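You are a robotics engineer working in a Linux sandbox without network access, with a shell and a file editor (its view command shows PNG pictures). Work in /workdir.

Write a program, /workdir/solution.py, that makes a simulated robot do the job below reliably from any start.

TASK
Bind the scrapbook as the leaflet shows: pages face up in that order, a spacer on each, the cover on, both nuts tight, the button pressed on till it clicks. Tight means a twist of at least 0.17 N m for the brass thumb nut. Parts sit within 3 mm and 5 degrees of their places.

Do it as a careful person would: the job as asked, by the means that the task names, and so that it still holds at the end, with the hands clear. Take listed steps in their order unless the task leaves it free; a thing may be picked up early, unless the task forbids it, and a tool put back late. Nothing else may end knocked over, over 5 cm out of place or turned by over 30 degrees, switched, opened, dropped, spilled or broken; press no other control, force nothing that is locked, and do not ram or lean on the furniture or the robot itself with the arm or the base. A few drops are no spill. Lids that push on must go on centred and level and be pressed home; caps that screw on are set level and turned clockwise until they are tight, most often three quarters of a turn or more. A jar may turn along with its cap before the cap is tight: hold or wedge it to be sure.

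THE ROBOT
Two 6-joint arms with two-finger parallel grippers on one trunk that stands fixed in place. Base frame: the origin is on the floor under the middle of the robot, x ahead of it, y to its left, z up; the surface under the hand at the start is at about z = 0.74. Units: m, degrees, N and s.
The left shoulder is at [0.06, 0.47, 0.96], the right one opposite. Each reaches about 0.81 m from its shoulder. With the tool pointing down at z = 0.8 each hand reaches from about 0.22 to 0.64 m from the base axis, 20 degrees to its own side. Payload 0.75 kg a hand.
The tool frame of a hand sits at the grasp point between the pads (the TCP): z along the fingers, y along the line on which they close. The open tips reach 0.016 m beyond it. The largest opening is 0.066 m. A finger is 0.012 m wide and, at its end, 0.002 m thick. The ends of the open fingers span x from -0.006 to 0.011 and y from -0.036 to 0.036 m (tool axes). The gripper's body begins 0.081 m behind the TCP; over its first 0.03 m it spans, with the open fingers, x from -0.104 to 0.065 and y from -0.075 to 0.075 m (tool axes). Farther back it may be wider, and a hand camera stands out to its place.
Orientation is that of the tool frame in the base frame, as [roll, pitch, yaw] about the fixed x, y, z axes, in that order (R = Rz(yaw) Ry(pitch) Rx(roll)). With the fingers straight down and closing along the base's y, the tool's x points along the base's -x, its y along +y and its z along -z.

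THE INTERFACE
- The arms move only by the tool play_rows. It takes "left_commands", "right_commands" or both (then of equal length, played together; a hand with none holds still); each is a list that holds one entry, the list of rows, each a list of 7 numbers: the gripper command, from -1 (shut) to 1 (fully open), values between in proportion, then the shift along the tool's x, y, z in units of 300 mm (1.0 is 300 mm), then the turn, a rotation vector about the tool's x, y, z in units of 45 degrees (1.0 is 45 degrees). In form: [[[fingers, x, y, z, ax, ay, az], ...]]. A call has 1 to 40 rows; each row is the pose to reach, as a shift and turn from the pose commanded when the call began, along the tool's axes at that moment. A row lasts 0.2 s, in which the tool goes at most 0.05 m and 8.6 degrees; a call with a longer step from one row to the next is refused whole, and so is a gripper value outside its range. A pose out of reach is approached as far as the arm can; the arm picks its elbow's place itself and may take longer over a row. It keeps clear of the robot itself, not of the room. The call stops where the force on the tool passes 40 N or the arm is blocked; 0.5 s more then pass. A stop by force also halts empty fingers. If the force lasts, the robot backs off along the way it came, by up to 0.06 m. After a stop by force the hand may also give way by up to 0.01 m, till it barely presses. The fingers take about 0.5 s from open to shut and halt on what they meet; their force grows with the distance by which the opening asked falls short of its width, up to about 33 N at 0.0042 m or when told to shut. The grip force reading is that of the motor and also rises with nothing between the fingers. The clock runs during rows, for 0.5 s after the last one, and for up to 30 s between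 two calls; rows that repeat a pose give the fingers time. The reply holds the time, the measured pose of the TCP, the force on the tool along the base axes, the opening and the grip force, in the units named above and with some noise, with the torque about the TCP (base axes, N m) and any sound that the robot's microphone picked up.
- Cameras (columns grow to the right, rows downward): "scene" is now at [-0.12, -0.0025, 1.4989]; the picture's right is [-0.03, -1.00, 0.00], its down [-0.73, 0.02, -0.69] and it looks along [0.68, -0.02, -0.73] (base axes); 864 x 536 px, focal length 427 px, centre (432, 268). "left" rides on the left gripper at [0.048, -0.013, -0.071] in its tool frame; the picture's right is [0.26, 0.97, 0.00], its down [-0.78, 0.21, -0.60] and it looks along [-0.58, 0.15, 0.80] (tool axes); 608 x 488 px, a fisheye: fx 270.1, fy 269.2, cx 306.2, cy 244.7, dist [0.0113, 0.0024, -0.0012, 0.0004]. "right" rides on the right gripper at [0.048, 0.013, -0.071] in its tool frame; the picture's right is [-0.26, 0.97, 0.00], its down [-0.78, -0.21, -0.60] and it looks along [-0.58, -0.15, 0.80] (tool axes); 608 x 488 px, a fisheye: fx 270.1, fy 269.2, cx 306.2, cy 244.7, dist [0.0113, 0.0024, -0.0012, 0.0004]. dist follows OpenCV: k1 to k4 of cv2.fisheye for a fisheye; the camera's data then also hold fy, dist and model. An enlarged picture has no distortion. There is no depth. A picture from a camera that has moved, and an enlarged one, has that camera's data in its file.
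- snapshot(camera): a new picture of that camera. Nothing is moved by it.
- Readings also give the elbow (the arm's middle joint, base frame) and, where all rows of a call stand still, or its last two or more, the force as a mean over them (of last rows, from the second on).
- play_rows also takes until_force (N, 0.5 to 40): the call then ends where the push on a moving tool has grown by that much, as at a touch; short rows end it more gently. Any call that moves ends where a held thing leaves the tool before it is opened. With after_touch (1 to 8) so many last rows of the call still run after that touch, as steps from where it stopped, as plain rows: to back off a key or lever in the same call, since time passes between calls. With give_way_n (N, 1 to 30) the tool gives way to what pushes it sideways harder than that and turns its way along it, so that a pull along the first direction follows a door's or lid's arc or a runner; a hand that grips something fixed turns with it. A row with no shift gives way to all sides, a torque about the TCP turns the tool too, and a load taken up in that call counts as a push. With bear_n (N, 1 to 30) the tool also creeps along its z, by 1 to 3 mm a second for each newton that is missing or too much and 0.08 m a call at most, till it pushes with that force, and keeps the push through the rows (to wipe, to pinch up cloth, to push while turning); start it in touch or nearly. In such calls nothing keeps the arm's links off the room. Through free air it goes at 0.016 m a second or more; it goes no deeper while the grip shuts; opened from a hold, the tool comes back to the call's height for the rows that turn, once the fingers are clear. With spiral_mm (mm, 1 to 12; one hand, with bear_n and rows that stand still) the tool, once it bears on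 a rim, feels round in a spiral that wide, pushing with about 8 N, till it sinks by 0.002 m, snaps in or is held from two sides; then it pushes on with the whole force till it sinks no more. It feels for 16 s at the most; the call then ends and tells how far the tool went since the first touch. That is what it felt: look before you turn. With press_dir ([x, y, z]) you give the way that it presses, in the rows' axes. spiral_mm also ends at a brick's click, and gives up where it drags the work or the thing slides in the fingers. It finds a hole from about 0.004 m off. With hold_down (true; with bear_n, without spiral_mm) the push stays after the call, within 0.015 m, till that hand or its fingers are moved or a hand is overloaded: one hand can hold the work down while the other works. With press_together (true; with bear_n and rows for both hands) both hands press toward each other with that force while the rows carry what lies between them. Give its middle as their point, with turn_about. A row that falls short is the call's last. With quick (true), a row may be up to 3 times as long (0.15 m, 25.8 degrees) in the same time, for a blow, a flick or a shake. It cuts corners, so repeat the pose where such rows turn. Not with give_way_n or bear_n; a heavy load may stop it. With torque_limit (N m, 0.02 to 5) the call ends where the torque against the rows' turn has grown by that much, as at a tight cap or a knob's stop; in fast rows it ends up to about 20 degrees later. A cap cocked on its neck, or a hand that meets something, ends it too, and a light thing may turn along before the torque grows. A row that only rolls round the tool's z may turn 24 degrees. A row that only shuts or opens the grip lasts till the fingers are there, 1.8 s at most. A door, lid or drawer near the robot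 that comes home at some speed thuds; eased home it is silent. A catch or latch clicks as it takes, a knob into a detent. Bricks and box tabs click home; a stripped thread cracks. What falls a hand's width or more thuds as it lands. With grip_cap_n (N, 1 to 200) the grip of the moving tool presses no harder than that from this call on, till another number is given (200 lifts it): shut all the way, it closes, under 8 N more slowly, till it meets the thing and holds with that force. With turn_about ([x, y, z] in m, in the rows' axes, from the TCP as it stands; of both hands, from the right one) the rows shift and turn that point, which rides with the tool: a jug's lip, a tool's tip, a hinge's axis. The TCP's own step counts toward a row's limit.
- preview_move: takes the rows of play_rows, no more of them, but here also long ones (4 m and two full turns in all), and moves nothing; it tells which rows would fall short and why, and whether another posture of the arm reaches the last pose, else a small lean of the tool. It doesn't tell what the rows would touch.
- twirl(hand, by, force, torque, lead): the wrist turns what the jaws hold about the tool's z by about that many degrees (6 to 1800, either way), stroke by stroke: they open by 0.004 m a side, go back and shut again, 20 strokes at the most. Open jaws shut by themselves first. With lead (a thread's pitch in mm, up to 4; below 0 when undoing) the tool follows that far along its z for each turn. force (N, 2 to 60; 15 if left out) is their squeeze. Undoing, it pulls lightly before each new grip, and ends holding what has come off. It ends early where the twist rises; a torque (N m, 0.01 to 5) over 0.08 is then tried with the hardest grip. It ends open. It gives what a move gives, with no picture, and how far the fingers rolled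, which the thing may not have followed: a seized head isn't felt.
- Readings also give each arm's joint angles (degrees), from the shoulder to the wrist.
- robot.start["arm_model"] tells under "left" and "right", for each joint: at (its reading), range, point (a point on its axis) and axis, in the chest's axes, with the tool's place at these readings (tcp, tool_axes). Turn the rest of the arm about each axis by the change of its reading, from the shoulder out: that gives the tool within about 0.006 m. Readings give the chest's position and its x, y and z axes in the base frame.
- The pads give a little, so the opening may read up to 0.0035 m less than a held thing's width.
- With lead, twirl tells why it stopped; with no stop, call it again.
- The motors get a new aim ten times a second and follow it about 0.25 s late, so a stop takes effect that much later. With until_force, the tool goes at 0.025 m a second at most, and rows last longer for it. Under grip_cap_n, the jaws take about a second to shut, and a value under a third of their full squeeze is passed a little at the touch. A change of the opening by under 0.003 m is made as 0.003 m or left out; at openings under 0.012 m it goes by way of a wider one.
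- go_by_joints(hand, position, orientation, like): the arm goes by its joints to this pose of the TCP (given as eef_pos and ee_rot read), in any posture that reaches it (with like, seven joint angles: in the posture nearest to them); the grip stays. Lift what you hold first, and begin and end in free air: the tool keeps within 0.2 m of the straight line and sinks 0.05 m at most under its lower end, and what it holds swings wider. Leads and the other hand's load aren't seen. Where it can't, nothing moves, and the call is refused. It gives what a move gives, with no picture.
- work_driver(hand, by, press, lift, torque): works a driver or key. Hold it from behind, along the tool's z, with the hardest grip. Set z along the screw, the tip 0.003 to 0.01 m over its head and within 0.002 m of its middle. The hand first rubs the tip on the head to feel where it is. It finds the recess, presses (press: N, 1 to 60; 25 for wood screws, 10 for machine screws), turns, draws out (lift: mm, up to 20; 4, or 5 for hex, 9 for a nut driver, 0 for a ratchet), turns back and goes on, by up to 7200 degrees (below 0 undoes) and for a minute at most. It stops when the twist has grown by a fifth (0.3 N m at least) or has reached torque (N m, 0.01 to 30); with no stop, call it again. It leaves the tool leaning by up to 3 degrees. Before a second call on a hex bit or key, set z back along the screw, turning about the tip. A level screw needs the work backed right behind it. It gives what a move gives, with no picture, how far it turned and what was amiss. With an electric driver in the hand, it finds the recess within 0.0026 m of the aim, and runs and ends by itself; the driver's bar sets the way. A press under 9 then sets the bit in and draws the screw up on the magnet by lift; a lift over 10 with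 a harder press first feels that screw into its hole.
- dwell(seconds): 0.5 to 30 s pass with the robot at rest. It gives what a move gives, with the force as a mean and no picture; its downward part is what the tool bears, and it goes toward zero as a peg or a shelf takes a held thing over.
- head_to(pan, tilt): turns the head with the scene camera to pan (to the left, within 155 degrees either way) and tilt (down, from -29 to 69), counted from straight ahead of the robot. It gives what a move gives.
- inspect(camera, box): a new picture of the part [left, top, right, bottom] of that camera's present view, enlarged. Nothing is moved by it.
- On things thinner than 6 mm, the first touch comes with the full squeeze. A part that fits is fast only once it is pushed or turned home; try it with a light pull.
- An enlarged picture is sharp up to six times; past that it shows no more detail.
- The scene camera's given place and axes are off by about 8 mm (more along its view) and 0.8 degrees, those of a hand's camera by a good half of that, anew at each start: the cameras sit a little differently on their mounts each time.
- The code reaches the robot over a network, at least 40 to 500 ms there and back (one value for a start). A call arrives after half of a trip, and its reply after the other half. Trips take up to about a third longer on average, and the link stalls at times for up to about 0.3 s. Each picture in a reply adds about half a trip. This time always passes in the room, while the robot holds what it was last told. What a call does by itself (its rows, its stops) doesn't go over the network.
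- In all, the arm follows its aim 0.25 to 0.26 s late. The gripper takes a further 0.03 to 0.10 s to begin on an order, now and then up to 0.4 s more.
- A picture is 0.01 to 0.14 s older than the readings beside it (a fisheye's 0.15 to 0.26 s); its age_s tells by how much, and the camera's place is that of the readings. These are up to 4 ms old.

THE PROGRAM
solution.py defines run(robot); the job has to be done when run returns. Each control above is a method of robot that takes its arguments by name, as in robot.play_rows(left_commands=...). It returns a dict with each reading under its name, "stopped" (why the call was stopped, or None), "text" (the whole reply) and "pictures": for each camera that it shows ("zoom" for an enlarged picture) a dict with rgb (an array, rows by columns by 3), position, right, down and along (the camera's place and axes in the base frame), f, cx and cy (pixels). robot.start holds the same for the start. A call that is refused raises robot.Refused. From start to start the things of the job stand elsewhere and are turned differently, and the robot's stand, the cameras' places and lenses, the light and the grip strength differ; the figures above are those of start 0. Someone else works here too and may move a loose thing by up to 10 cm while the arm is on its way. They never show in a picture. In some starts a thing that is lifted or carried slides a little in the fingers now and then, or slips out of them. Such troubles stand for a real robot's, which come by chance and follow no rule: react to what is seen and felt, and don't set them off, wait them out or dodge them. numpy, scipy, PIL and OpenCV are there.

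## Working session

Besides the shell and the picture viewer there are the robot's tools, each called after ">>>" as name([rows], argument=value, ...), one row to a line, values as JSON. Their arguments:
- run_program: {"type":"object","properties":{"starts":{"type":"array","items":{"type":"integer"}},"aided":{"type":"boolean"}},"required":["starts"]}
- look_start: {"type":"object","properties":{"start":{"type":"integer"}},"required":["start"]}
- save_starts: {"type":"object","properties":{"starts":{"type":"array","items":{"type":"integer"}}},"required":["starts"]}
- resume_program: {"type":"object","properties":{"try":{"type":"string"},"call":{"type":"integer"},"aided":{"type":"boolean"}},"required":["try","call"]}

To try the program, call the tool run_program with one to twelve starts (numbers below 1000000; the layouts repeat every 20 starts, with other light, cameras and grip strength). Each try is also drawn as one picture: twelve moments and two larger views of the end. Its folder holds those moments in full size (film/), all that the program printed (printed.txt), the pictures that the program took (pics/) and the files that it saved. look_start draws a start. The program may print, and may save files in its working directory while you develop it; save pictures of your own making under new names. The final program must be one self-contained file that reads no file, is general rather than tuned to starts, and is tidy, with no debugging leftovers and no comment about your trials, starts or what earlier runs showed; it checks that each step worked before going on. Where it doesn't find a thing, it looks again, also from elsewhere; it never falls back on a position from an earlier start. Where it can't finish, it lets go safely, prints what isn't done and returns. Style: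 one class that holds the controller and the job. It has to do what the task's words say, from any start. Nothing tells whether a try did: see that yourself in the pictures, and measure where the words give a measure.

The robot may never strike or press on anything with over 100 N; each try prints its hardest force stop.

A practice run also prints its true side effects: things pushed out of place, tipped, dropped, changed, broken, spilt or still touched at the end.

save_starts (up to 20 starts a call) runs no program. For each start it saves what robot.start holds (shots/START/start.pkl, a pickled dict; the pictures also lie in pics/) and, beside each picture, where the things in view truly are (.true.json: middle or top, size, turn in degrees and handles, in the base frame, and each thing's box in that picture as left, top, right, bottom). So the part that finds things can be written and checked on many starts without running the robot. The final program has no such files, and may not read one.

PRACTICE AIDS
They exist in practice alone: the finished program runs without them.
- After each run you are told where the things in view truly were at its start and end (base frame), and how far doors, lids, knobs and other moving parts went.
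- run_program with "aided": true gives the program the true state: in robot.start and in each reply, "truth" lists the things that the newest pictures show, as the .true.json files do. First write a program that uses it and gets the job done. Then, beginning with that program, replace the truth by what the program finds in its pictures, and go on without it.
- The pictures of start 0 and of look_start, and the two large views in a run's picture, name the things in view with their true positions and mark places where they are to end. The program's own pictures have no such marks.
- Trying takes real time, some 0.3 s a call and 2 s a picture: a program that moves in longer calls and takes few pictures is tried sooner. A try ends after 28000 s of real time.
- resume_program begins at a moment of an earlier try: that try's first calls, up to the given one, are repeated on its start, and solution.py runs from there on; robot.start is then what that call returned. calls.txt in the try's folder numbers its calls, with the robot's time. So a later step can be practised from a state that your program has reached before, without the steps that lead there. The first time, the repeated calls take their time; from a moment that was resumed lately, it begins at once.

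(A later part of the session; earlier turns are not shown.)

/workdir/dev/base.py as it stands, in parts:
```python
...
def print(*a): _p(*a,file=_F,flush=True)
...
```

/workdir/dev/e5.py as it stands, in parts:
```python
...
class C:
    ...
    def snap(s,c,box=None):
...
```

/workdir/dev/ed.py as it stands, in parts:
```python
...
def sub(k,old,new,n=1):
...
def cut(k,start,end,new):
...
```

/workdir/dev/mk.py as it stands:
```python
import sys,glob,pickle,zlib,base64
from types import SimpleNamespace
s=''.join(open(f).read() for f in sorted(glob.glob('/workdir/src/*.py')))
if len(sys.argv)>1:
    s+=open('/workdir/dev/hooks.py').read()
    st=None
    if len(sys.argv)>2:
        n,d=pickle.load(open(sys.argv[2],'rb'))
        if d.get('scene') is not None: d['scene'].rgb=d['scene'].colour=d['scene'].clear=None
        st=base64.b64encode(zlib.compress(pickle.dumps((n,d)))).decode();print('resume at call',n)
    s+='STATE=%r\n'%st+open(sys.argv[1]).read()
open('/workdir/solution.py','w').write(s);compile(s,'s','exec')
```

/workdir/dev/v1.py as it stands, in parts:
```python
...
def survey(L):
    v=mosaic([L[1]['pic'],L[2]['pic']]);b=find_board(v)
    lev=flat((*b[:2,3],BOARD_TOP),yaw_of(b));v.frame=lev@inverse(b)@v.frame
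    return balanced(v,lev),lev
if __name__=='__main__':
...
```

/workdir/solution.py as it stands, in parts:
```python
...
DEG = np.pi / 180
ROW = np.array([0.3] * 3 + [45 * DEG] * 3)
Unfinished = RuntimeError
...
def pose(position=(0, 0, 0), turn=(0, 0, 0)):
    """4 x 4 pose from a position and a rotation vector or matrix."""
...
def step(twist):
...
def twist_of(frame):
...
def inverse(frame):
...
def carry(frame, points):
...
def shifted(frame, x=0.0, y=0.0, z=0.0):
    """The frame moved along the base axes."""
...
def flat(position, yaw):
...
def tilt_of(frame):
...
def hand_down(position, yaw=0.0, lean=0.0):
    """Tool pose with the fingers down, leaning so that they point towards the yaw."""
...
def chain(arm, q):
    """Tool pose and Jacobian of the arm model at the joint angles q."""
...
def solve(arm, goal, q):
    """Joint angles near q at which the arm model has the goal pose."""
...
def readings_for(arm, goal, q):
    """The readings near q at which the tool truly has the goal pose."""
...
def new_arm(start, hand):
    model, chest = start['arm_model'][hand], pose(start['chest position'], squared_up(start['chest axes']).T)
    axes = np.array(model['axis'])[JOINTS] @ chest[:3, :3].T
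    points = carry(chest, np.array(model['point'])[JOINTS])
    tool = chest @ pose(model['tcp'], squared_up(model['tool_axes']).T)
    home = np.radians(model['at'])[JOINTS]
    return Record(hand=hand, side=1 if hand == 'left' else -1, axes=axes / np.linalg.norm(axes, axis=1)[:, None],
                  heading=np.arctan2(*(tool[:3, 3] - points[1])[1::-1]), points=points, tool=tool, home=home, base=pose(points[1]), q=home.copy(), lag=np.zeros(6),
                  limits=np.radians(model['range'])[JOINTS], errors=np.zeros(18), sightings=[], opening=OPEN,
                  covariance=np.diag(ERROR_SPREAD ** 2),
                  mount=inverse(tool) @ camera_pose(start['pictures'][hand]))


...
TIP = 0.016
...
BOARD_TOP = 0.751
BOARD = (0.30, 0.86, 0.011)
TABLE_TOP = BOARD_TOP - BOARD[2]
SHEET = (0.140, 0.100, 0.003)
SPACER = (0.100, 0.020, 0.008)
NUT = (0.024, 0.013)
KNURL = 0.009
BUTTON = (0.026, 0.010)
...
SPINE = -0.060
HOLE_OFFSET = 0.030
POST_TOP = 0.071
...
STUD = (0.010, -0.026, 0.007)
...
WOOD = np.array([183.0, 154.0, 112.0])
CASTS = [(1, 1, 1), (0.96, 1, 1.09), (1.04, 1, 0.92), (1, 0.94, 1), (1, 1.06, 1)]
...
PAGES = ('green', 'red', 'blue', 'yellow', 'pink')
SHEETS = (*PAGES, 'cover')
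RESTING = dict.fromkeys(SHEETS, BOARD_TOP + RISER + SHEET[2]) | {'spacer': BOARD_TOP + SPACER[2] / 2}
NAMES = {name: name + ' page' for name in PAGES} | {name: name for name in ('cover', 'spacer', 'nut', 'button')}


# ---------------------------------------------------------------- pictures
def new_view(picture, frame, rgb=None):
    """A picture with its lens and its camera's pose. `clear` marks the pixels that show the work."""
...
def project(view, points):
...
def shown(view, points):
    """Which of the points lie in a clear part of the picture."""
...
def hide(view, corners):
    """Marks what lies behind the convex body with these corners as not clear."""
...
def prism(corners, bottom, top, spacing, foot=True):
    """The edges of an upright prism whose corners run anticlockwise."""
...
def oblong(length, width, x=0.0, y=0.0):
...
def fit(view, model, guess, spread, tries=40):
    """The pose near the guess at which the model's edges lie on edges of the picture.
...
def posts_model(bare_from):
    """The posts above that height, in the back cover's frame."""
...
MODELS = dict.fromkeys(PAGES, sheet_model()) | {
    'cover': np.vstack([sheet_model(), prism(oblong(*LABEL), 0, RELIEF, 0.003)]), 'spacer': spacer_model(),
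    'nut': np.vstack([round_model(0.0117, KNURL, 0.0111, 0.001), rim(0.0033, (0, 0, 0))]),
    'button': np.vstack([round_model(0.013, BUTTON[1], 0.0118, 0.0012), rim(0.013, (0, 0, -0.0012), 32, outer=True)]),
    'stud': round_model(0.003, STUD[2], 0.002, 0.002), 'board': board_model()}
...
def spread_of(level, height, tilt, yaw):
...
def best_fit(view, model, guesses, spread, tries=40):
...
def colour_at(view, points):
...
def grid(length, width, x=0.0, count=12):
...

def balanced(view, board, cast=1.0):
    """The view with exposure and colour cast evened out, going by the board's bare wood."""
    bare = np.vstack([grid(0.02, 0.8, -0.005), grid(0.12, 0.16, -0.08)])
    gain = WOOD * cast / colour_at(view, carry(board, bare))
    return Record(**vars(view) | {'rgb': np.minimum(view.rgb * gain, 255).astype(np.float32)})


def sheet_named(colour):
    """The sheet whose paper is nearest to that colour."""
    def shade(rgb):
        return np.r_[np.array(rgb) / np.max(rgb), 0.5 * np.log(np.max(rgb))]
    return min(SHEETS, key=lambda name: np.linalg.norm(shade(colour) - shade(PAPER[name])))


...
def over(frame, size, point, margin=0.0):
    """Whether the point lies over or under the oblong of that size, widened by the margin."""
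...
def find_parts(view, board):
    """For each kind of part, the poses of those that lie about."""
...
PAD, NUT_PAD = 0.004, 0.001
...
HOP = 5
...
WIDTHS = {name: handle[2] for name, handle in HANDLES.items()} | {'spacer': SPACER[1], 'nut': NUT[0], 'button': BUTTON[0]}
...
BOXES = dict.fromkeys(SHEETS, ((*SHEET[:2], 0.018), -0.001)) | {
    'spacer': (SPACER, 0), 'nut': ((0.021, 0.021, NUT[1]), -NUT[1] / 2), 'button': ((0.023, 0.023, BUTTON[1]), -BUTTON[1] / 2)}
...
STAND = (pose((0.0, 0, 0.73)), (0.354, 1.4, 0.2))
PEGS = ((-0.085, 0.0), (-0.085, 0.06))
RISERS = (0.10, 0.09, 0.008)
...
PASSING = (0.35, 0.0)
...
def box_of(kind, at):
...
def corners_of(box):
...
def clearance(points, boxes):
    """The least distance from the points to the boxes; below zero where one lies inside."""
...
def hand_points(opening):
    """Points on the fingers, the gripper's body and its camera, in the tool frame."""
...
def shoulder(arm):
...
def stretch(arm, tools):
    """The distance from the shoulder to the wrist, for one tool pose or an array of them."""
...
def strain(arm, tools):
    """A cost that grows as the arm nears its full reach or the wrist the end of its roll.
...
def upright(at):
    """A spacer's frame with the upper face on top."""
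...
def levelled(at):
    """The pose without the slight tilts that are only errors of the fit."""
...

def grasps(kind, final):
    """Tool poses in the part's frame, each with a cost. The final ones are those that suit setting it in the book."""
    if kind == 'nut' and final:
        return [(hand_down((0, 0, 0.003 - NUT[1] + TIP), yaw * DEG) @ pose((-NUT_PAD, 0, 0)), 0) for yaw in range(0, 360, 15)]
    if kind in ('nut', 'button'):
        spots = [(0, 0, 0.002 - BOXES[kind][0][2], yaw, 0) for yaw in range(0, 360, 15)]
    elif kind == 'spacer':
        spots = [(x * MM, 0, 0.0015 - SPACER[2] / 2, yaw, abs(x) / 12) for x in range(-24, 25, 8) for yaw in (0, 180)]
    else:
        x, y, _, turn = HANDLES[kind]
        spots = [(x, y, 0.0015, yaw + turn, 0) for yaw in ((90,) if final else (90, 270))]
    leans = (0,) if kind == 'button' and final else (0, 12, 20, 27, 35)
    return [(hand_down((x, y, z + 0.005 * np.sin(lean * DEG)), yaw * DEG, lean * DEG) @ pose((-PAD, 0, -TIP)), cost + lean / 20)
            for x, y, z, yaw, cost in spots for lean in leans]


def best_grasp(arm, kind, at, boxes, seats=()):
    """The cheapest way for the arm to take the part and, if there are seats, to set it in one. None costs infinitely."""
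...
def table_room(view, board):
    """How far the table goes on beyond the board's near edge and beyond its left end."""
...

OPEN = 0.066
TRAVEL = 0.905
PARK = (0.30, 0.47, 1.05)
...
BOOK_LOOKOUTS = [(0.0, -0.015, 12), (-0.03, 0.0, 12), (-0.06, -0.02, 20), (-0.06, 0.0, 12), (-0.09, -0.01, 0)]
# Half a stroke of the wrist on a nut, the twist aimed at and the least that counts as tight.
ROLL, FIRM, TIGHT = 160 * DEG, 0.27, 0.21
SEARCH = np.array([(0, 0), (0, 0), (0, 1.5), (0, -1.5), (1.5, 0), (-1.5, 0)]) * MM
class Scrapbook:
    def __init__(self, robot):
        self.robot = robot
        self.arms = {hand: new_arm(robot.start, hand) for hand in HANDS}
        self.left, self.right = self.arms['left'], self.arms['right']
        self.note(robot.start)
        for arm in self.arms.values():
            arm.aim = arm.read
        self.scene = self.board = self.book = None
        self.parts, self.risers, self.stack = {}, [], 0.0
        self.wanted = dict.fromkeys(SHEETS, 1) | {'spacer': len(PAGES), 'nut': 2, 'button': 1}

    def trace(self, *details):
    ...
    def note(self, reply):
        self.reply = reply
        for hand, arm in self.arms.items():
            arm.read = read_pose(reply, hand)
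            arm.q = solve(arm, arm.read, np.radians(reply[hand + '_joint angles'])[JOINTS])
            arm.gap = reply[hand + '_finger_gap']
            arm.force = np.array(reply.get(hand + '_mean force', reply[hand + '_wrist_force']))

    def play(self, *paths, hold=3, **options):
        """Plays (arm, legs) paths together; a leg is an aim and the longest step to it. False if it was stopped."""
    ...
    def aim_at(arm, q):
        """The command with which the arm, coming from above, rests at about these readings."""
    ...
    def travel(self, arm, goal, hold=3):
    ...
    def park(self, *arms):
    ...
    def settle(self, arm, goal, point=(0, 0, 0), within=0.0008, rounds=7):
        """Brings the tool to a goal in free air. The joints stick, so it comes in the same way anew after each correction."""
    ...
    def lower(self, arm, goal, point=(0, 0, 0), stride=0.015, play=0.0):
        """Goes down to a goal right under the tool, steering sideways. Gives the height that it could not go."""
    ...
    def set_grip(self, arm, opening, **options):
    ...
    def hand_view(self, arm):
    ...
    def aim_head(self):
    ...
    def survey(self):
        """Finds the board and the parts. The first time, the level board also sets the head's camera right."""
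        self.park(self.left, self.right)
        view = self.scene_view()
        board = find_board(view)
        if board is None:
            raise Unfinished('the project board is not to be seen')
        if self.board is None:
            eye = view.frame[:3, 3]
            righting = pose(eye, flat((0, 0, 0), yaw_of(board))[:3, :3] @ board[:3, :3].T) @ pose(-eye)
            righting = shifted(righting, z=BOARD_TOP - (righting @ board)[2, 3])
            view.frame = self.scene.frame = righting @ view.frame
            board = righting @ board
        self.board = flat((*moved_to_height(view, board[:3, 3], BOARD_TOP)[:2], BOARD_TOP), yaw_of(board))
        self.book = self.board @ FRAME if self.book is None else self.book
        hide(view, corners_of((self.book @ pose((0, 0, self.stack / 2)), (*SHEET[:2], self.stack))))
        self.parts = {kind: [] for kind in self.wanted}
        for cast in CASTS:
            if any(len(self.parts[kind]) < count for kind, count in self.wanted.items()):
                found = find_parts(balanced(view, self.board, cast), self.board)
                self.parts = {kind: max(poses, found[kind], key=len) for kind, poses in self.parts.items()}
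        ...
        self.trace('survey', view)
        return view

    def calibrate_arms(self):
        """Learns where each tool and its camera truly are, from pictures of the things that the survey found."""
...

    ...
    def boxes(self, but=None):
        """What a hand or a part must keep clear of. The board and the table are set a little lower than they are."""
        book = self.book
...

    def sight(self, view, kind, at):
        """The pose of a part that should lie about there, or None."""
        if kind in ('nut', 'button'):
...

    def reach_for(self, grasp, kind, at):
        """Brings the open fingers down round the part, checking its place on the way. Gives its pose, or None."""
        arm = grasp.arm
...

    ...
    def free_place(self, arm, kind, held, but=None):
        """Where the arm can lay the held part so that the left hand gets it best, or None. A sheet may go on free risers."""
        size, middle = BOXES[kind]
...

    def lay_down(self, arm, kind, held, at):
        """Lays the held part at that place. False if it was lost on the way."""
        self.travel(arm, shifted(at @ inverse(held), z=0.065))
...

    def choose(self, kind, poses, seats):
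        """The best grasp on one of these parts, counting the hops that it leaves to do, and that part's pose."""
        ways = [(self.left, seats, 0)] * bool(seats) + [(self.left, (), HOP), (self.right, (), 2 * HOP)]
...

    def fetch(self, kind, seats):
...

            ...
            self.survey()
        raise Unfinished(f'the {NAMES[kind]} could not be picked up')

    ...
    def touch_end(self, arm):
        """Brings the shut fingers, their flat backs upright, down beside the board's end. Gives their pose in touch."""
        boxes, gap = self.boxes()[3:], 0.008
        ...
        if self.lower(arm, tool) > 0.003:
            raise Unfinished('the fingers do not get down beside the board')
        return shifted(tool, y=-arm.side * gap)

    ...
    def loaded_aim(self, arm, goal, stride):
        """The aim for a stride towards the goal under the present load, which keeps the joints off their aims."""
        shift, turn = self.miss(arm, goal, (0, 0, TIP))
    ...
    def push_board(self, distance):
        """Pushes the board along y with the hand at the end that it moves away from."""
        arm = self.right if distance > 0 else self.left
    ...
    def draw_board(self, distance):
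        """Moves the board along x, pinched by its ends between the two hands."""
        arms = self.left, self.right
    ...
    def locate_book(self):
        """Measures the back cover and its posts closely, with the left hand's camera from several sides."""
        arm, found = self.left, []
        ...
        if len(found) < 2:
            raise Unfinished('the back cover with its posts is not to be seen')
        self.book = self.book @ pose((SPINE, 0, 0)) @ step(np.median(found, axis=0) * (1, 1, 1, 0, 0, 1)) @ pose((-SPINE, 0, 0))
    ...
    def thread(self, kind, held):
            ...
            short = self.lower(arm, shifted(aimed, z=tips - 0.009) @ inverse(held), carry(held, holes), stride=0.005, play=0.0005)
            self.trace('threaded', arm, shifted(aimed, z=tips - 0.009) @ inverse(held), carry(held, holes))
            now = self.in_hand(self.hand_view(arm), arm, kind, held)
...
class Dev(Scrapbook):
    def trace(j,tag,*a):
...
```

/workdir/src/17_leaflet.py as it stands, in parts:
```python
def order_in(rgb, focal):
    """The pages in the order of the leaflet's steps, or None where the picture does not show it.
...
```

```bash
cd /workdir; cp -r src /tmp/src_c5; cp -r src dev/src_c5; cat > src/40_job.py <<'E'

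    # ------------------------------------------------------------ taking and laying down

    def boxes(self, but=None):
        """What a hand or a part must keep clear of. The board and the table are set a little lower than they are."""
        book = self.book
        boxes = [STAND, (pose((0.5, 0, TABLE_TOP - 0.053)), (1, 2, 0.1)), (self.board @ pose((0, 0, -0.0085)), BOARD),
                 (book, (0.162, 0.122, 0.001)), (book @ pose((0, 0, self.stack / 2)), (*SHEET[:2], self.stack + 0.016)),
                 (book @ pose((SPINE, 0, POST_TOP / 2)), (0.006, 2 * HOLE_OFFSET + 0.006, POST_TOP))]
        boxes += [(self.board @ pose((*peg, 0.004)), (0.005, 0.005, 0.008)) for peg in PEGS]
        return boxes + [box_of(kind, at) for kind, poses in self.parts.items() for at in poses if at is not but]

    def sight(self, view, kind, at):
        """The pose of a part that should lie about there, or None."""
        near = {'spacer': spread_of(2.5, 2, 1.5, 2)} | dict.fromkeys(ROUND, spread_of(3, 0.7, 0.7, 0))
        found = fit(view, MODELS[kind], at, near.get(kind, spread_of(2.5, 1.5, 1, 2)))
        if found.share < 0.75 or tilt_of(at) > 6 * DEG:
            guesses = [at @ pose(turn=(roll * DEG, 0, 0)) for roll in ((0, -12, 12) if kind == 'spacer' else (0,))]
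            other = best_fit(view, MODELS[kind], guesses, spread_of(4, 5, 7, 3 * (kind not in ROUND)), 100)
            found = other if other.share > max(0.7, found.share + 0.06) else found
        self.trace('sight', view, kind, at, found)
        return found.at if found.share > 0.6 and found.count > 30 else None

    def come_over(self, arm, goal):
        """Brings the open hand to a little above the goal, with the other hand out of the way."""
        self.park(self.right if arm is self.left else self.left)
        arm.opening = OPEN
        self.travel(arm, shifted(goal, z=0.065), hold=0)

    def reach_for(self, grasp, kind, at):
        """Brings the open fingers down round the part, checking its place on the way. Gives its pose, or None."""
        arm = grasp.arm
        self.come_over(arm, at @ grasp.grip)
        for _ in range(4):
            planned = at @ grasp.grip
            off = self.settle(arm, shifted(planned, z=0.028), within=0.001 if kind == 'nut' else 0.0015)
            self.play((arm, []), hold=0)
            at = self.sight(self.hand_view(arm), kind, at)
            if at is None:
                return None
            at = levelled(at)
            change = twist_of(inverse(planned) @ at @ grasp.grip)
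            if off < 0.003 and np.linalg.norm(change[:2]) < 0.002 and np.linalg.norm(change[3:]) < 2.5 * DEG:
                self.set_grip(arm, grasp.opening)
                short = self.lower(arm, at @ grasp.grip)
                self.trace('lowered', arm, at @ grasp.grip)
                if short < 0.003:
                    return at
                self.let_go(arm, grasp.opening)
                break
        return None

    def take(self, grasp, kind, listed):
        """Picks the part up. False where it is not there or did not come along."""
        arm, at = grasp.arm, self.reach_for(grasp, kind, listed)
        if at is None:
            return False
        held = inverse(self.tool(arm)) @ at
        self.set_grip(arm, 0)
        if -0.006 < arm.gap - WIDTHS[kind] < 0.004:
            self.play((arm, [(shifted(arm.aim, z=0.03), 0.01)]), hold=0)
            if arm.gap > EMPTY:
                self.parts[kind] = [other for other in self.parts[kind] if other is not listed]
                arm.load = Record(kind=kind, held=shifted(held, y=-(held @ grasp.grip)[1, 3]), source=at)
                return True
        self.trace('missed', kind, arm.gap * 1e3)
        self.let_go(arm, grasp.opening)
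        return False

    def let_go(self, arm, opening):
        arm.load = None
        self.set_grip(arm, opening)
        self.play((arm, [(shifted(arm.aim, z=0.03), 0.01), (shifted(arm.aim, z=0.06), 0.02)]), hold=0)

    def check_load(self, arm):
        """Looks how the part sits in the hand now. False if it has slipped out."""
        if arm.gap < EMPTY:
            self.trace('LOST', arm.load.kind, self.tool(arm)[:3, 3] * 1e3)
            arm.load = None
            return False
        view, tool, load = self.hand_view(arm), self.tool(arm), arm.load
        for spread in (spread_of(1.5, 1, 1.5, 1.5), spread_of(4, 3, 6, 6)):
            spread[3:] *= (0.3, 0.3, 0) if load.kind in ROUND else 1
            found = fit(view, MODELS[load.kind], tool @ load.held, spread, 80)
            self.trace('held', view, load.kind, tool @ load.held, found)
            if found.share > 0.65 and found.count > 25:
                load.held = inverse(tool) @ found.at
                break
        return True

    @staticmethod
    def carrying(arm, at):
        """The tool pose that puts the held part there, and the point in the tool frame that has to be exact."""
        return at @ inverse(arm.load.held), carry(arm.load.held, HOLES[arm.load.kind])

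    def free_place(self, arm, kind, held, but=None):
        """Where the arm can lay the held part so that the left hand gets it best, or None. A sheet may go on free risers."""
        size, middle = BOXES[kind]
        height = SHEET[2] if kind in SHEETS else size[2] / 2 - middle
        level = [flat((x, y, height), yaw * DEG) for x in np.arange(-0.12, 0.121, 0.01)
                 for y in np.arange(-0.39, 0.391, 0.01) for yaw in range(0, 360, 30)]
        raised = [flat(riser[:3, 3], yaw * DEG) for riser in self.risers for yaw in range(0, 360, 30) if kind in SHEETS]
        places = self.board @ np.array(level + raised)
        cost = strain(arm, places @ inverse(held))
        places, cost = places[cost < np.inf], cost[cost < np.inf]
        cost += 3 * stretch(self.left, places) + np.min([strain(self.left, places @ grip) + price + HOP * (not final)
                                                         for final in (True, False) for grip, price in grasps(kind, final)], axis=0)
        margin = {'spacer': (0.012, 0.03), 'nut': (0.03, 0.03), 'button': (0.03, 0.03)}.get(kind, (0.012, 0.012))
        outline, hand = grid(*np.add(size[:2], margin), count=21), carry(inverse(held), hand_points(WIDTHS[kind] + 0.01))
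        boxes = self.boxes(but)
        risers = [(self.board @ riser @ pose((0, 0, -0.007)), RISERS) for riser in self.risers]
        for at in places[np.argsort(cost)[:np.isfinite(cost).sum()]]:
            below = carry(at, outline) * (1, 1, 0) + (0, 0, BOARD_TOP + 0.003)
            on_risers = at[2, 3] > BOARD_TOP + height + 0.003
            if (over(self.board, BOARD, corners_of(box_of(kind, at)), 0.012).all()
                    and clearance(below, boxes[3:] + risers * (not on_risers)) > 0 and clearance(carry(at, hand), boxes) > 0.002):
                return at
        return None

    def lay_down(self, arm, at):
        """Lays the held part at that place. False if it was lost on the way."""
        kind = arm.load.kind
        self.travel(arm, self.carrying(arm, shifted(at, z=0.065))[0])
        if not self.check_load(arm):
            return False
        self.settle(arm, *self.carrying(arm, shifted(at, z=0.028)), within=0.002)
        self.lower(arm, *self.carrying(arm, shifted(at, z=0.001)))
        self.trace('laid', arm, *self.carrying(arm, shifted(at, z=0.001)))
        kept = arm.gap > EMPTY
        self.let_go(arm, WIDTHS[kind] + 0.01)
        self.parts[kind].append(at)
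        return kept

    def choose(self, kind, poses, seats=()):
        """The best grasp on one of these parts, counting the hops that it leaves to do, and that part's pose."""
        ways = [(self.left, seats, 0)] * bool(seats) + [(self.left, (), HOP), (self.right, (), 2 * HOP)]
        choices = [(best_grasp(arm, kind, at, self.boxes(but=at), targets), at, hops) for at in poses for arm, targets, hops in ways]
        self.trace('choose', kind, np.array([choice[0].cost for choice in choices]))
        return min(choices, key=lambda choice: choice[0].cost + choice[2] - 20 * choice[1][1, 3])[:2]

    def topple(self, at):
        """Tips over a spacer that stands on edge, towards the board's middle, by a finger against its top."""
        way = at[:3, 2] * (1, 1, 0) * np.sign(at[:3, 2] @ (self.board - at)[:3, 3])
        above = flat(at[:3, 3] + (0, 0, 0.0055), np.arctan2(at[1, 0], at[0, 0]))
        grasp = min((best_grasp(arm, 'spacer', above, self.boxes(but=at)) for arm in self.arms.values()), key=lambda grasp: grasp.cost)
        if grasp.cost < np.inf:
            grasp.grip, grasp.opening = inverse(at) @ above @ grasp.grip, 0.036
            if self.reach_for(grasp, 'spacer', at) is not None:
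                self.play((grasp.arm, [(shifted(grasp.arm.aim, *0.028 * way), 0.004)]))
                self.let_go(grasp.arm, grasp.opening)

    def improve(self, kind, at):
        """Lays a part that lies too far or awkwardly somewhere better. False where the parts must be sought anew.

        Where there is no grasp on it or no room for it, the small part that is most in the way goes first.
        """
        if kind == 'spacer' and tilt_of(at) > 60 * DEG:
            self.topple(at)
            return False
        spot = PASSING if self.choose(kind, [at])[0].cost < np.inf else at[:2, 3]
        others = sorted((part for part in self.small_parts() if part[1] is not at), key=lambda part: np.linalg.norm(part[1][:2, 3] - spot))
        for kind, at in [(kind, at), *others[:3]]:
            grasp = self.choose(kind, [at])[0]
            place = self.free_place(grasp.arm, kind, inverse(grasp.grip), but=at) if grasp.cost < np.inf else None
            if place is not None:
                self.trace('hop', kind, grasp.arm.hand, at[:3, 3] * 1e3, place[:3, 3] * 1e3)
                return self.take(grasp, kind, at) and self.lay_down(grasp.arm, place)
        return False

    def small_parts(self):
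        return [(kind, at) for kind in ('spacer', *ROUND) for at in self.parts[kind]]

    def fetch(self, kind, seats):
        """Gets a part into the left hand, fit for one of the seats. Gives that seat."""
        for _ in range(12):
            if not self.parts[kind]:
                self.seek(kind)
            grasp, at = self.choose(kind, self.parts[kind], seats)
            if grasp.seats and grasp.cost < np.inf:
                if self.take(grasp, kind, at):
                    return min(seats, key=lambda seat: strain(self.left, seat @ grasp.grip))
            elif self.improve(kind, at):
                continue
            self.survey()
        raise Unfinished(f'the {NAMES[kind]} could not be picked up')

    # ------------------------------------------------------------ the board

    def touch_end(self, arm):
        """Brings the shut fingers, their flat backs upright, down beside the board's end. Gives their pose in touch."""
        boxes, gap = self.boxes()[3:], 0.008
        tools = [self.board @ hand_down((x, arm.side * (BOARD[1] / 2 + gap), 0.005 - BOARD[2]), -arm.side * np.pi / 2, 10 * DEG)
                 @ pose((0, 0, -TIP)) for x in sorted(np.arange(-0.1, 0.11, 0.005), key=abs)]
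        tool = max(tools, key=lambda tool: min(0.015, clearance(carry(tool, hand_points(0)), boxes)))
        arm.opening = 0
        self.travel(arm, shifted(tool, z=0.07), hold=0)
        for away in (0, 0.005, 0.010):
            self.settle(arm, shifted(tool, y=arm.side * away, z=0.035), within=0.002)
            if self.lower(arm, shifted(tool, y=arm.side * away)) < 0.003:
                return shifted(tool, y=-arm.side * gap)
            self.play((arm, [(shifted(arm.aim, z=0.05), 0.02)]), hold=0)
        raise Unfinished('the fingers do not get down beside the board')

    def leave_end(self, arm):
        slack = self.aim_at(arm, arm.q)
        away = shifted(slack, y=arm.side * 0.012)
        self.play((arm, [(slack, 0.01), (away, 0.006), (shifted(away, z=0.08), 0.02)]), hold=0)

    def loaded_aim(self, arm, goal, stride):
        """The aim for a stride towards the goal under the present load, which keeps the joints off their aims."""
        shift, turn = self.miss(arm, goal, (0, 0, TIP))
        tip = carry(self.tool(arm), (0, 0, TIP))
        ahead = pose(tip + np.clip(shift * (0.7, 1, 0.4), -stride, stride), 0.5 * turn) @ pose(-tip) @ self.tool(arm)
        return chain(arm, readings_for(arm, ahead, arm.q) + solve(arm, arm.aim, arm.q) - arm.q)[0]

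    def push_board(self, distance):
        """Pushes the board along y with the hand at the end that it moves away from."""
        arm = self.right if distance > 0 else self.left
        goal = shifted(self.touch_end(arm), y=distance)
        for _ in range(int(abs(distance) / 0.02) + 8):
            if self.miss(arm, goal, (0, 0, TIP))[0][1] * np.sign(distance) < 0.004:
                break
            self.play((arm, [(self.loaded_aim(arm, goal, 0.025), 0.005)]), hold=0)
            self.trace('push', arm, goal, (0, 0, TIP))
        self.leave_end(arm)

    def draw_board(self, distance):
        """Moves the board along x, pinched by its ends between the two hands."""
        arms = self.left, self.right
        goals = [shifted(self.touch_end(arm), x=distance) for arm in arms]
        for _ in range(int(abs(distance) / 0.015) + 8):
            misses = [self.miss(arm, goal, (0, 0, TIP))[0] for arm, goal in zip(arms, goals)]
            if max(miss[0] * np.sign(distance) for miss in misses) < 0.005:
                break
            paths = []
            for arm, miss in zip(arms, misses):
                pinch = -arm.side * 0.03 - (arm.aim[1, 3] - self.aim_at(arm, arm.q)[1, 3])
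                pinched = shifted(arm.aim, y=pinch)
                paths.append((arm, [(pinched, 0.005), (shifted(pinched, x=np.clip(miss[0], -0.02, 0.02)), 0.003)]))
            self.play(*paths, hold=0)
            for arm, goal in zip(arms, goals):
                self.trace('draw', arm, goal, (0, 0, TIP))
        self.play(*[(arm, [(self.aim_at(arm, arm.q), 0.006)]) for arm in arms], hold=0)
        for arm in arms:
            self.leave_end(arm)

    def slide_board(self, axis, place):
        """Slides the board, with all that lies on it, along x or y till its middle is about there."""
        for _ in range(3):
            distance = place - self.board[axis, 3]
            if abs(distance) < (0.015, 0.025)[axis]:
                break
            (self.draw_board, self.push_board)[axis](distance)
            self.book = None
            self.survey()

    def gather(self):
        """Lays what lies beside the board or on its very edge further in, so that it comes along with the board."""
        for _ in range(10):
            astray = [(self.choose(kind, [at])[0].cost if tilt_of(at) < 25 * DEG else np.inf, kind, at)
                      for kind, at in self.small_parts() if not over(self.board, np.subtract(BOARD, (0.024, 0.05, 0)), at[:3, 3])]
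            if not astray:
                break
            cost, kind, at = min(astray, key=lambda part: part[0])
            if cost == np.inf and 0 < -BOARD[0] / 2 - (inverse(self.board) @ at)[0, 3] < 0.025:
                self.slide_board(0, self.board[0, 3] + 0.03)
            elif not self.improve(kind, at):
                self.survey()

    # ------------------------------------------------------------ the stack

    def locate_book(self):
        """Measures the back cover and its posts closely, with the left hand's camera from several sides."""
        arm, found, spine = self.left, [], self.book @ pose((SPINE, 0, 0))
        model = np.vstack([posts_model(0.002), prism(oblong(*SHEET[:2]), 0, 0, 0.006, foot=False)])
        arm.opening = OPEN
        for x, y, lean in BOOK_LOOKOUTS:
            self.travel(arm, self.book @ hand_down((x, y, POST_TOP + 0.045), np.pi / 2, lean * DEG))
            view = self.hand_view(arm)
            seen = fit(view, model, self.book, spread_of(2, 1, 0.3, 1), 100)
            self.trace('posts', view, model, self.book, seen)
            if seen.share > 0.7:
                found.append(twist_of(inverse(spine) @ seen.at @ pose((SPINE, 0, 0))))
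        if len(found) < 2:
            raise Unfinished('the back cover with its posts is not to be seen')
        self.book = spine @ step(np.median(found, axis=0) * (1, 1, 1, 0, 0, 1)) @ pose((-SPINE, 0, 0))

    def hover(self, at):
        """Settles the part in the left hand at that pose, however it sits in the fingers. False if it is lost."""
        arm = self.left
        self.travel(arm, self.carrying(arm, shifted(at, z=0.035))[0])
        for attempt in range(4):
            before = self.carrying(arm, at)[1]
            if not self.check_load(arm):
                return False
            if attempt and np.linalg.norm((self.carrying(arm, at)[1] - before)[:2]) < 0.0007:
                break
            self.settle(arm, *self.carrying(arm, at), within=0.0006)
            self.trace('settled', arm, *self.carrying(arm, at))
            self.play((arm, []), hold=0)
        return True

    def slip_over(self, tips, depth):
        """Lowers the held part by that depth over the pins, whose tips it meets at the given pose. False if it won't go."""
        arm = self.left
        for x, y in SEARCH:
            aimed = shifted(tips, x, y)
            if not self.hover(shifted(aimed, z=0.010)):
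                break
            self.lower(arm, *self.carrying(arm, shifted(aimed, z=0.002)))
            goal, holes = self.carrying(arm, shifted(aimed, z=-depth))
            self.trace('at tips', arm, goal, holes)
            short = self.lower(arm, goal, holes, stride=0.005, play=0.0005)
            self.trace('threaded', arm, goal, holes)
            if not self.check_load(arm):
                break
            if short < 0.003 and abs((self.tool(arm)[:3, :3] @ (self.carrying(arm, aimed)[1] - holes))[2]) < 0.003:
                return True
            self.play((arm, [(shifted(arm.aim, z=0.03), 0.005)]), hold=0)
        return False

    def look_at(self, kind, at):
        """The pose of a part that should be about there on the book, as the left hand's camera sees it, or None."""
        arm = self.left
        arm.opening = OPEN
        for x, lean in ((0.0, 0), (-0.03, 15)):
            self.travel(arm, hand_down((at[0, 3] + x, at[1, 3], self.book[2, 3] + POST_TOP + 0.04), 0, lean * DEG))
            found = self.sight(self.hand_view(arm), kind, at)
            if found is not None:
                return found
        return None

    def bring(self, kind, seats, pins, depth):
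        """Gets a part that deep onto pins that stand that high over its seats. Gives the seat that it is over.

        The hand still holds it then, unless it has slipped out and fallen into place.
        """
        arm = self.left
        for _ in range(6):
            seat = self.fetch(kind, seats)
            if self.slip_over(shifted(seat, z=pins), depth):
                return seat
            if arm.load:
                self.lay_down(arm, arm.load.source)
            elif self.look_at(kind, shifted(seat, z=(pins - depth) * (kind in ROUND))) is not None:
                return seat
            self.survey()
        raise Unfinished(f'the {NAMES[kind]} does not go on')

    def stack_up(self, kind):
        """Threads the next sheet or spacer onto the posts and leaves it on the stack."""
        arm, top = self.left, self.book @ pose((0, 0, self.stack))
        seats = [top @ flat((SPINE, 0, SPACER[2] / 2), yaw) for yaw in (-np.pi / 2, np.pi / 2)] if kind == 'spacer' else [top @ pose((0, 0, SHEET[2]))]
        for _ in range(3):
            seat = self.bring(kind, seats, POST_TOP - self.stack, 0.009)
            if arm.load:
                self.lower(arm, *self.carrying(arm, shifted(seat, z=0.001)), play=0.001)
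                self.trace('seated', arm, *self.carrying(arm, shifted(seat, z=0.001)))
                self.let_go(arm, WIDTHS[kind] + 0.012)
            if self.look_at(kind, seat) is not None:
                break
            self.survey()
            if len(self.parts[kind]) < self.wanted[kind]:
                break
        else:
            raise Unfinished(f'the {NAMES[kind]} does not stay on the posts')
        self.stack += SPACER[2] if kind == 'spacer' else SHEET[2]
        self.wanted[kind] -= 1
E
cat > src/45_finish.py <<'E'

    # ------------------------------------------------------------ the nuts and the button

    def straddle(self, seat, pad, depth):
        """Brings the left hand's fingers round the nut on its post, that far from the wrist's axis and below its seat."""
        arm = self.left
        heading = np.arctan2(*(seat[:2, 3] - arm.base[:2, 3])[::-1])
        goal = hand_down(seat[:3, 3] + (0, 0, TIP - depth), heading + 30 * DEG) @ pose((-pad, 0, 0))
        self.come_over(arm, goal)
        arm.opening = LOOSE
        self.settle(arm, shifted(goal, z=0.028))
        self.lower(arm, goal)
        self.trace('straddle', arm, goal)

    def run_down(self):
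        """Spins the nut between the fingers down its thread, stroke by stroke, till it bears on the cover."""
        arm, parts = self.left, np.linspace(0, 1, 15)
        for _ in range(10):
            turn = min(arm.q[5] + ROLL, 2 * ROLL)
            forth = [(0, 0.002, turn * part) for part in (0, *parts, 1)]
            back = [(LOOSE, 0, turn - 2 * ROLL * part) for part in parts]
            rows = [[2 * opening / OPEN - 1, *map(float, np.array([0, 0, push, 0, 0, roll]) / ROW)] for opening, push, roll in forth + back]
            self.note(self.robot.play_rows(left_commands=[rows], torque_limit=0.12))
            self.trace('stroke', self.tool(arm)[:3, 3] * 1e3, arm.q[5] / DEG, arm.force, arm.gap * 1e3)
            arm.aim = arm.read if self.reply['stopped'] else arm.aim @ pose(turn=(0, 0, turn - 2 * ROLL))
            if self.reply['stopped']:
                break
        self.let_go(arm, LOOSE)

    def tighten(self):
        """Turns the nut between the fingers on in small steps. Gives the greatest twist, less the wrist's own friction."""
        arm, pad = self.left, pose((PAD / 2, 0, 0))

        def twist_after(turn):
            self.play((arm, [(arm.aim @ turn, 1)]), hold=1)
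            return -np.dot(self.reply['left_moment'], arm.read[:3, 2])
        friction = np.mean([twist_after(pose(turn=(0, 0, 3 * DEG))) for _ in range(3)])
        self.set_grip(arm, 0)
        twists = [0.0]
        while len(twists) < 20 and max(twists) < FIRM and arm.gap > NUT[0] - 0.006:
            twists.append(twist_after(pad @ pose(turn=(0, 0, 4 * DEG)) @ inverse(pad)) - friction)
        self.trace('tighten', friction * 1e3, np.array(twists) * 1e3)
        self.let_go(arm, LOOSE)
        return max(twists)

    def make_tight(self, seat):
        """Tightens the nut over that seat; where it turns too easily, it is run further down first."""
        for _ in range(4):
            self.straddle(seat, 0.75 * PAD, KNURL)
            if self.tighten() > TIGHT:
                return True
            self.straddle(seat, NUT_PAD, 0.005)
            self.run_down()
        return False

    def screw_on(self):
        """Screws a nut onto each post, and tries the first again once the second has pressed the stack together."""
        seats = [self.book @ pose((SPINE, y, self.stack + NUT[1])) for y in (-HOLE_OFFSET, HOLE_OFFSET)]
        for seat in seats:
            self.bring('nut', turned(seat), POST_TOP - self.stack, 0.006)
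            self.let_go(self.left, LOOSE)
            self.wanted['nut'] -= 1
            self.straddle(seat, NUT_PAD, 0.005)
            self.run_down()
            if not self.make_tight(seat):
                self.faults.append('a nut does not get tight')
            self.look_at('nut', seat)
        if not self.make_tight(seats[0]):
            self.faults.append('a nut does not stay tight')

    def find_stud(self):
        """The pose of the stud's top. The cover has some play on the posts."""
        arm, cover = self.left, self.book @ pose((0, 0, self.stack))
        self.come_over(arm, hand_down(carry(cover, STUD) - (0, 0, 0.025)))
        self.play((arm, []))
        view = self.hand_view(arm)
        found = fit(view, MODELS['cover'], cover, spread_of(1.5, 1, 0.5, 1))
        self.trace('sight', view, 'cover', cover, found)
        stud = (found.at if found.share > 0.55 else cover) @ pose(STUD)
        found = fit(view, MODELS['stud'], stud, spread_of(0.7, 0.3, 0.1, 0), 100)
        self.trace('sight', view, 'stud', stud, found)
        return pose((found.at if found.share > 0.55 else stud)[:3, 3])

    def press_down(self):
        """Presses straight down with the left hand till something snaps in, or as hard as is safe. True at a snap."""
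        arm, start = self.left, self.tool(self.left)
        self.heard = ''
        for _ in range(20):
            steer = np.clip(0.7 * self.miss(arm, start, (0, 0, TIP))[0][:2], -0.0015, 0.0015)
            moved = self.play((arm, [(shifted(arm.aim, *steer, -0.003), 0.003)]), hold=1)
            self.trace('press', arm, start, (0, 0, TIP))
            clicked = 'snap' in self.heard or 'click' in self.heard
            if clicked or not moved or arm.force[2] > 33:
                break
        self.play((arm, [(self.aim_at(arm, arm.q), 0.006)]), hold=0)
        return clicked

    def press_button(self):
        """Sets the button on its stud and presses it home. One that does not click is set anew."""
        arm = self.left
        for _ in range(4):
            seat = shifted(self.find_stud(), z=BUTTON[1] - STUD[2])
            self.bring('button', turned(seat), STUD[2], 0.005)
            if not arm.load:
                self.straddle(seat, PAD, 0.005)
                self.set_grip(arm, 0)
            clicked = self.press_down()
            self.let_go(arm, BUTTON[0] + 0.010)
            found = self.look_at('button', seat)
            if clicked:
                self.wanted['button'] -= 1
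                return
            self.parts['button'] = [] if found is None else [levelled(found)]
        raise Unfinished('the button does not click')

    # ------------------------------------------------------------ the job

    def prepare(self):
        """Looks everything over and slides the board to where the left hand reaches the posts from straight above."""
        self.park(self.left, self.right)
        self.aim_head()
        view = self.survey()
        self.home = self.board[:2, 3].copy()
        self.order = self.read_leaflet(view)
        self.risers = [inverse(self.board) @ at for name in SHEETS for at in self.parts[name]]
        self.trace('room', np.array(table_room(view, self.board)) * 1e3, self.order)
        self.calibrate_arms()
        self.gather()
        self.slide_board(0, max(self.home[0] - 0.045, shoulder(self.left)[0] + 0.375))
        self.slide_board(1, 0.15)
        self.locate_book()

    def assemble(self):
        for page in self.order:
            self.stack_up(page)
            self.stack_up('spacer')
        self.stack_up('cover')
        self.screw_on()
        self.press_button()

    def clear_up(self):
        """Lays down what a hand still holds and slides the board back to where it was."""
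        for arm in self.arms.values():
            if arm.load:
                self.lay_down(arm, arm.load.source)
        if self.home is not None:
            self.park(self.left, self.right)
            for axis in (1, 0):
                self.slide_board(axis, self.home[axis])

    def attempt(self, *stages):
        try:
            for stage in stages:
                stage()
        except (Unfinished, self.robot.Refused) as trouble:
            self.faults.append(str(trouble))

    def bind(self):
        self.attempt(self.prepare, self.assemble)
        self.attempt(self.clear_up)
        self.attempt(lambda: self.park(self.left, self.right))
        missing = [f'{count} {NAMES[kind]}' for kind, count in self.wanted.items() if count]
        self.faults += ['not fitted: ' + ', '.join(missing)] * bool(missing)
        print('Not done: ' + '; '.join(self.faults) + '.' if self.faults else 'The scrapbook is bound.')
E
cat > src/50_run.py <<'E'


def run(robot):
    Scrapbook(robot).bind()
E
PYTHONPATH=dev python3 - <<'E'
from ed import *
sub('00',"sightings=[], opening=OPEN,","sightings=[], opening=OPEN, load=None,")
sub('05',"SHEETS = (*PAGES, 'cover')\n","SHEETS = (*PAGES, 'cover')\nROUND = ('nut', 'button')\n# The point of each kind of part that has to meet the posts or the stud.\nHOLES = dict.fromkeys(SHEETS, (SPINE, 0, 0)) | {'spacer': (0, 0, 0), 'nut': (0, 0, -NUT[1]), 'button': (0, 0, -BUTTON[1])}\n")
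sub('25',"def grasps(kind, final):","def turned(seat):\n    \"\"\"The ways in which a round part may sit there.\"\"\"\n    return [seat @ flat((0, 0, 0), yaw * DEG) for yaw in range(0, 360, 15)]\n\n\ndef grasps(kind, final):")
sub('25',"if kind in ('nut', 'button'):","if kind in ROUND:")
sub('30',"OPEN = 0.066\n","# Openings: the widest, one that is clear of a nut, and one under which the hand is empty.\nOPEN, LOOSE, EMPTY = 0.066, 0.034, 0.004\n")
sub('30',"ROLL, FIRM, TIGHT = 160 * DEG","ROLL, FIRM, TIGHT = 165 * DEG")
sub('30',"""        self.note(robot.start)
""","""        self.heard = ''
        self.note(robot.start)
""")
sub('30',"""        self.scene = self.board = self.book = None
        self.parts, self.risers, self.stack = {}, [], 0.0
""","""        self.scene = self.board = self.book = self.home = None
        self.parts, self.risers, self.order, self.faults = {}, [], (), []
        self.stack = 0.001
""")
sub('30',"""        self.reply = reply
""","""        self.reply = reply
        self.heard += str(reply.get('heard', ''))
""")
cut('30',"        hide(view, corners_of((self.book @ pose((0, 0, self.stack / 2))","    def calibrate_arms",'''        self.parts = self.parts_in(view)
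        self.trace('survey', view)
        return view

    def parts_in(self, view):
        """The loose parts in a view. While some are missing, it is searched again as if the light had another cast."""
        bound = self.stack + NUT[1] * (self.wanted['nut'] < 2)
        hide(view, corners_of((self.book @ pose((0, 0, bound / 2)), (*SHEET[:2], bound))))
        parts = {kind: [] for kind in self.wanted}
        for cast in CASTS:
            if any(len(parts[kind]) < count for kind, count in self.wanted.items()):
                found = find_parts(balanced(view, self.board, cast), self.board)
                parts = {kind: max(poses, found[kind][:self.wanted[kind]], key=len) for kind, poses in parts.items()}
        return {kind: [levelled(upright(at)) for at in poses] for kind, poses in parts.items()}

    def seek(self, kind):
        """Looks for a part that is not listed: with the head's camera anew, then with the hands' all along the board."""
        self.survey()
        for arm, y in [(arm, y) for arm in self.arms.values() for y in (0.42, 0.26, 0.10)]:
            if self.parts[kind]:
                break
            self.come_over(arm, hand_down((0.42, y * arm.side, 0.88)))
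            self.play((arm, []))
            view = self.hand_view(arm)
            self.parts[kind] = self.parts_in(view)[kind]
            self.trace('survey', view)
        if not self.parts[kind]:
            raise Unfinished(f'the {NAMES[kind]} is not to be seen')

    def read_leaflet(self, view):
        """The order of the pages, from an enlarged picture of the leaflet that stands behind the board."""
        gain, size = wood_gain(view, self.board), np.array(self.scene.clear.shape[::-1])
        for y, z in ((0, 0.13), (0, 0.18), (-0.18, 0.13), (0.18, 0.13), (-0.36, 0.13), (0.36, 0.13)):
            middle = project(self.scene, carry(self.board, [(0.33, y, z)]))[0]
            corner = np.clip(middle - size / 6, 0, size - size // 3).astype(int)
            picture = self.robot.inspect(camera='scene', box=[*map(int, corner), *map(int, corner + size // 3)])['pictures']['zoom']
            leaflet = new_view(picture, self.scene.frame)
            hide(leaflet, corners_of((self.board, (*BOARD[:2], 0.05))))
            orders = [order_in(leaflet.rgb * leaflet.clear[..., None] * gain * cast, picture['f']) for cast in CASTS]
            self.trace('leaflet', [order and ''.join(page[0] for page in order) for order in orders])
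            if any(orders):
                return max(filter(None, orders), key=orders.count)
        raise Unfinished('the leaflet is not to be read')

''')
cut('15',"def balanced(view","def sheet_named",'''def wood_gain(view, board):
    """The gains that even out exposure and colour cast, going by the board's bare wood."""
    bare = carry(board, np.vstack([grid(0.02, 0.8, -0.005), grid(0.12, 0.16, -0.08)]))
    return WOOD / np.maximum(colour_at(view, bare[shown(view, bare) | (shown(view, bare).sum() < 10)]), 1)


def balanced(view, board, cast):
    return Record(**vars(view) | {'rgb': np.minimum(view.rgb * wood_gain(view, board) * cast, 255).astype(np.float32)})


''')
sub('17',"< 0.025","< 0.028")
E
sed -i 's/return balanced(v,lev),lev/return balanced(v,lev,1.0),lev/' dev/v1.py; python3 dev/mk.py && python3 -c "import ast;ast.parse(open('solution.py').read())"; python3 -m pyflakes solution.py 2>&1 | head
```

```text
python3.13: No module named pyflakes
```

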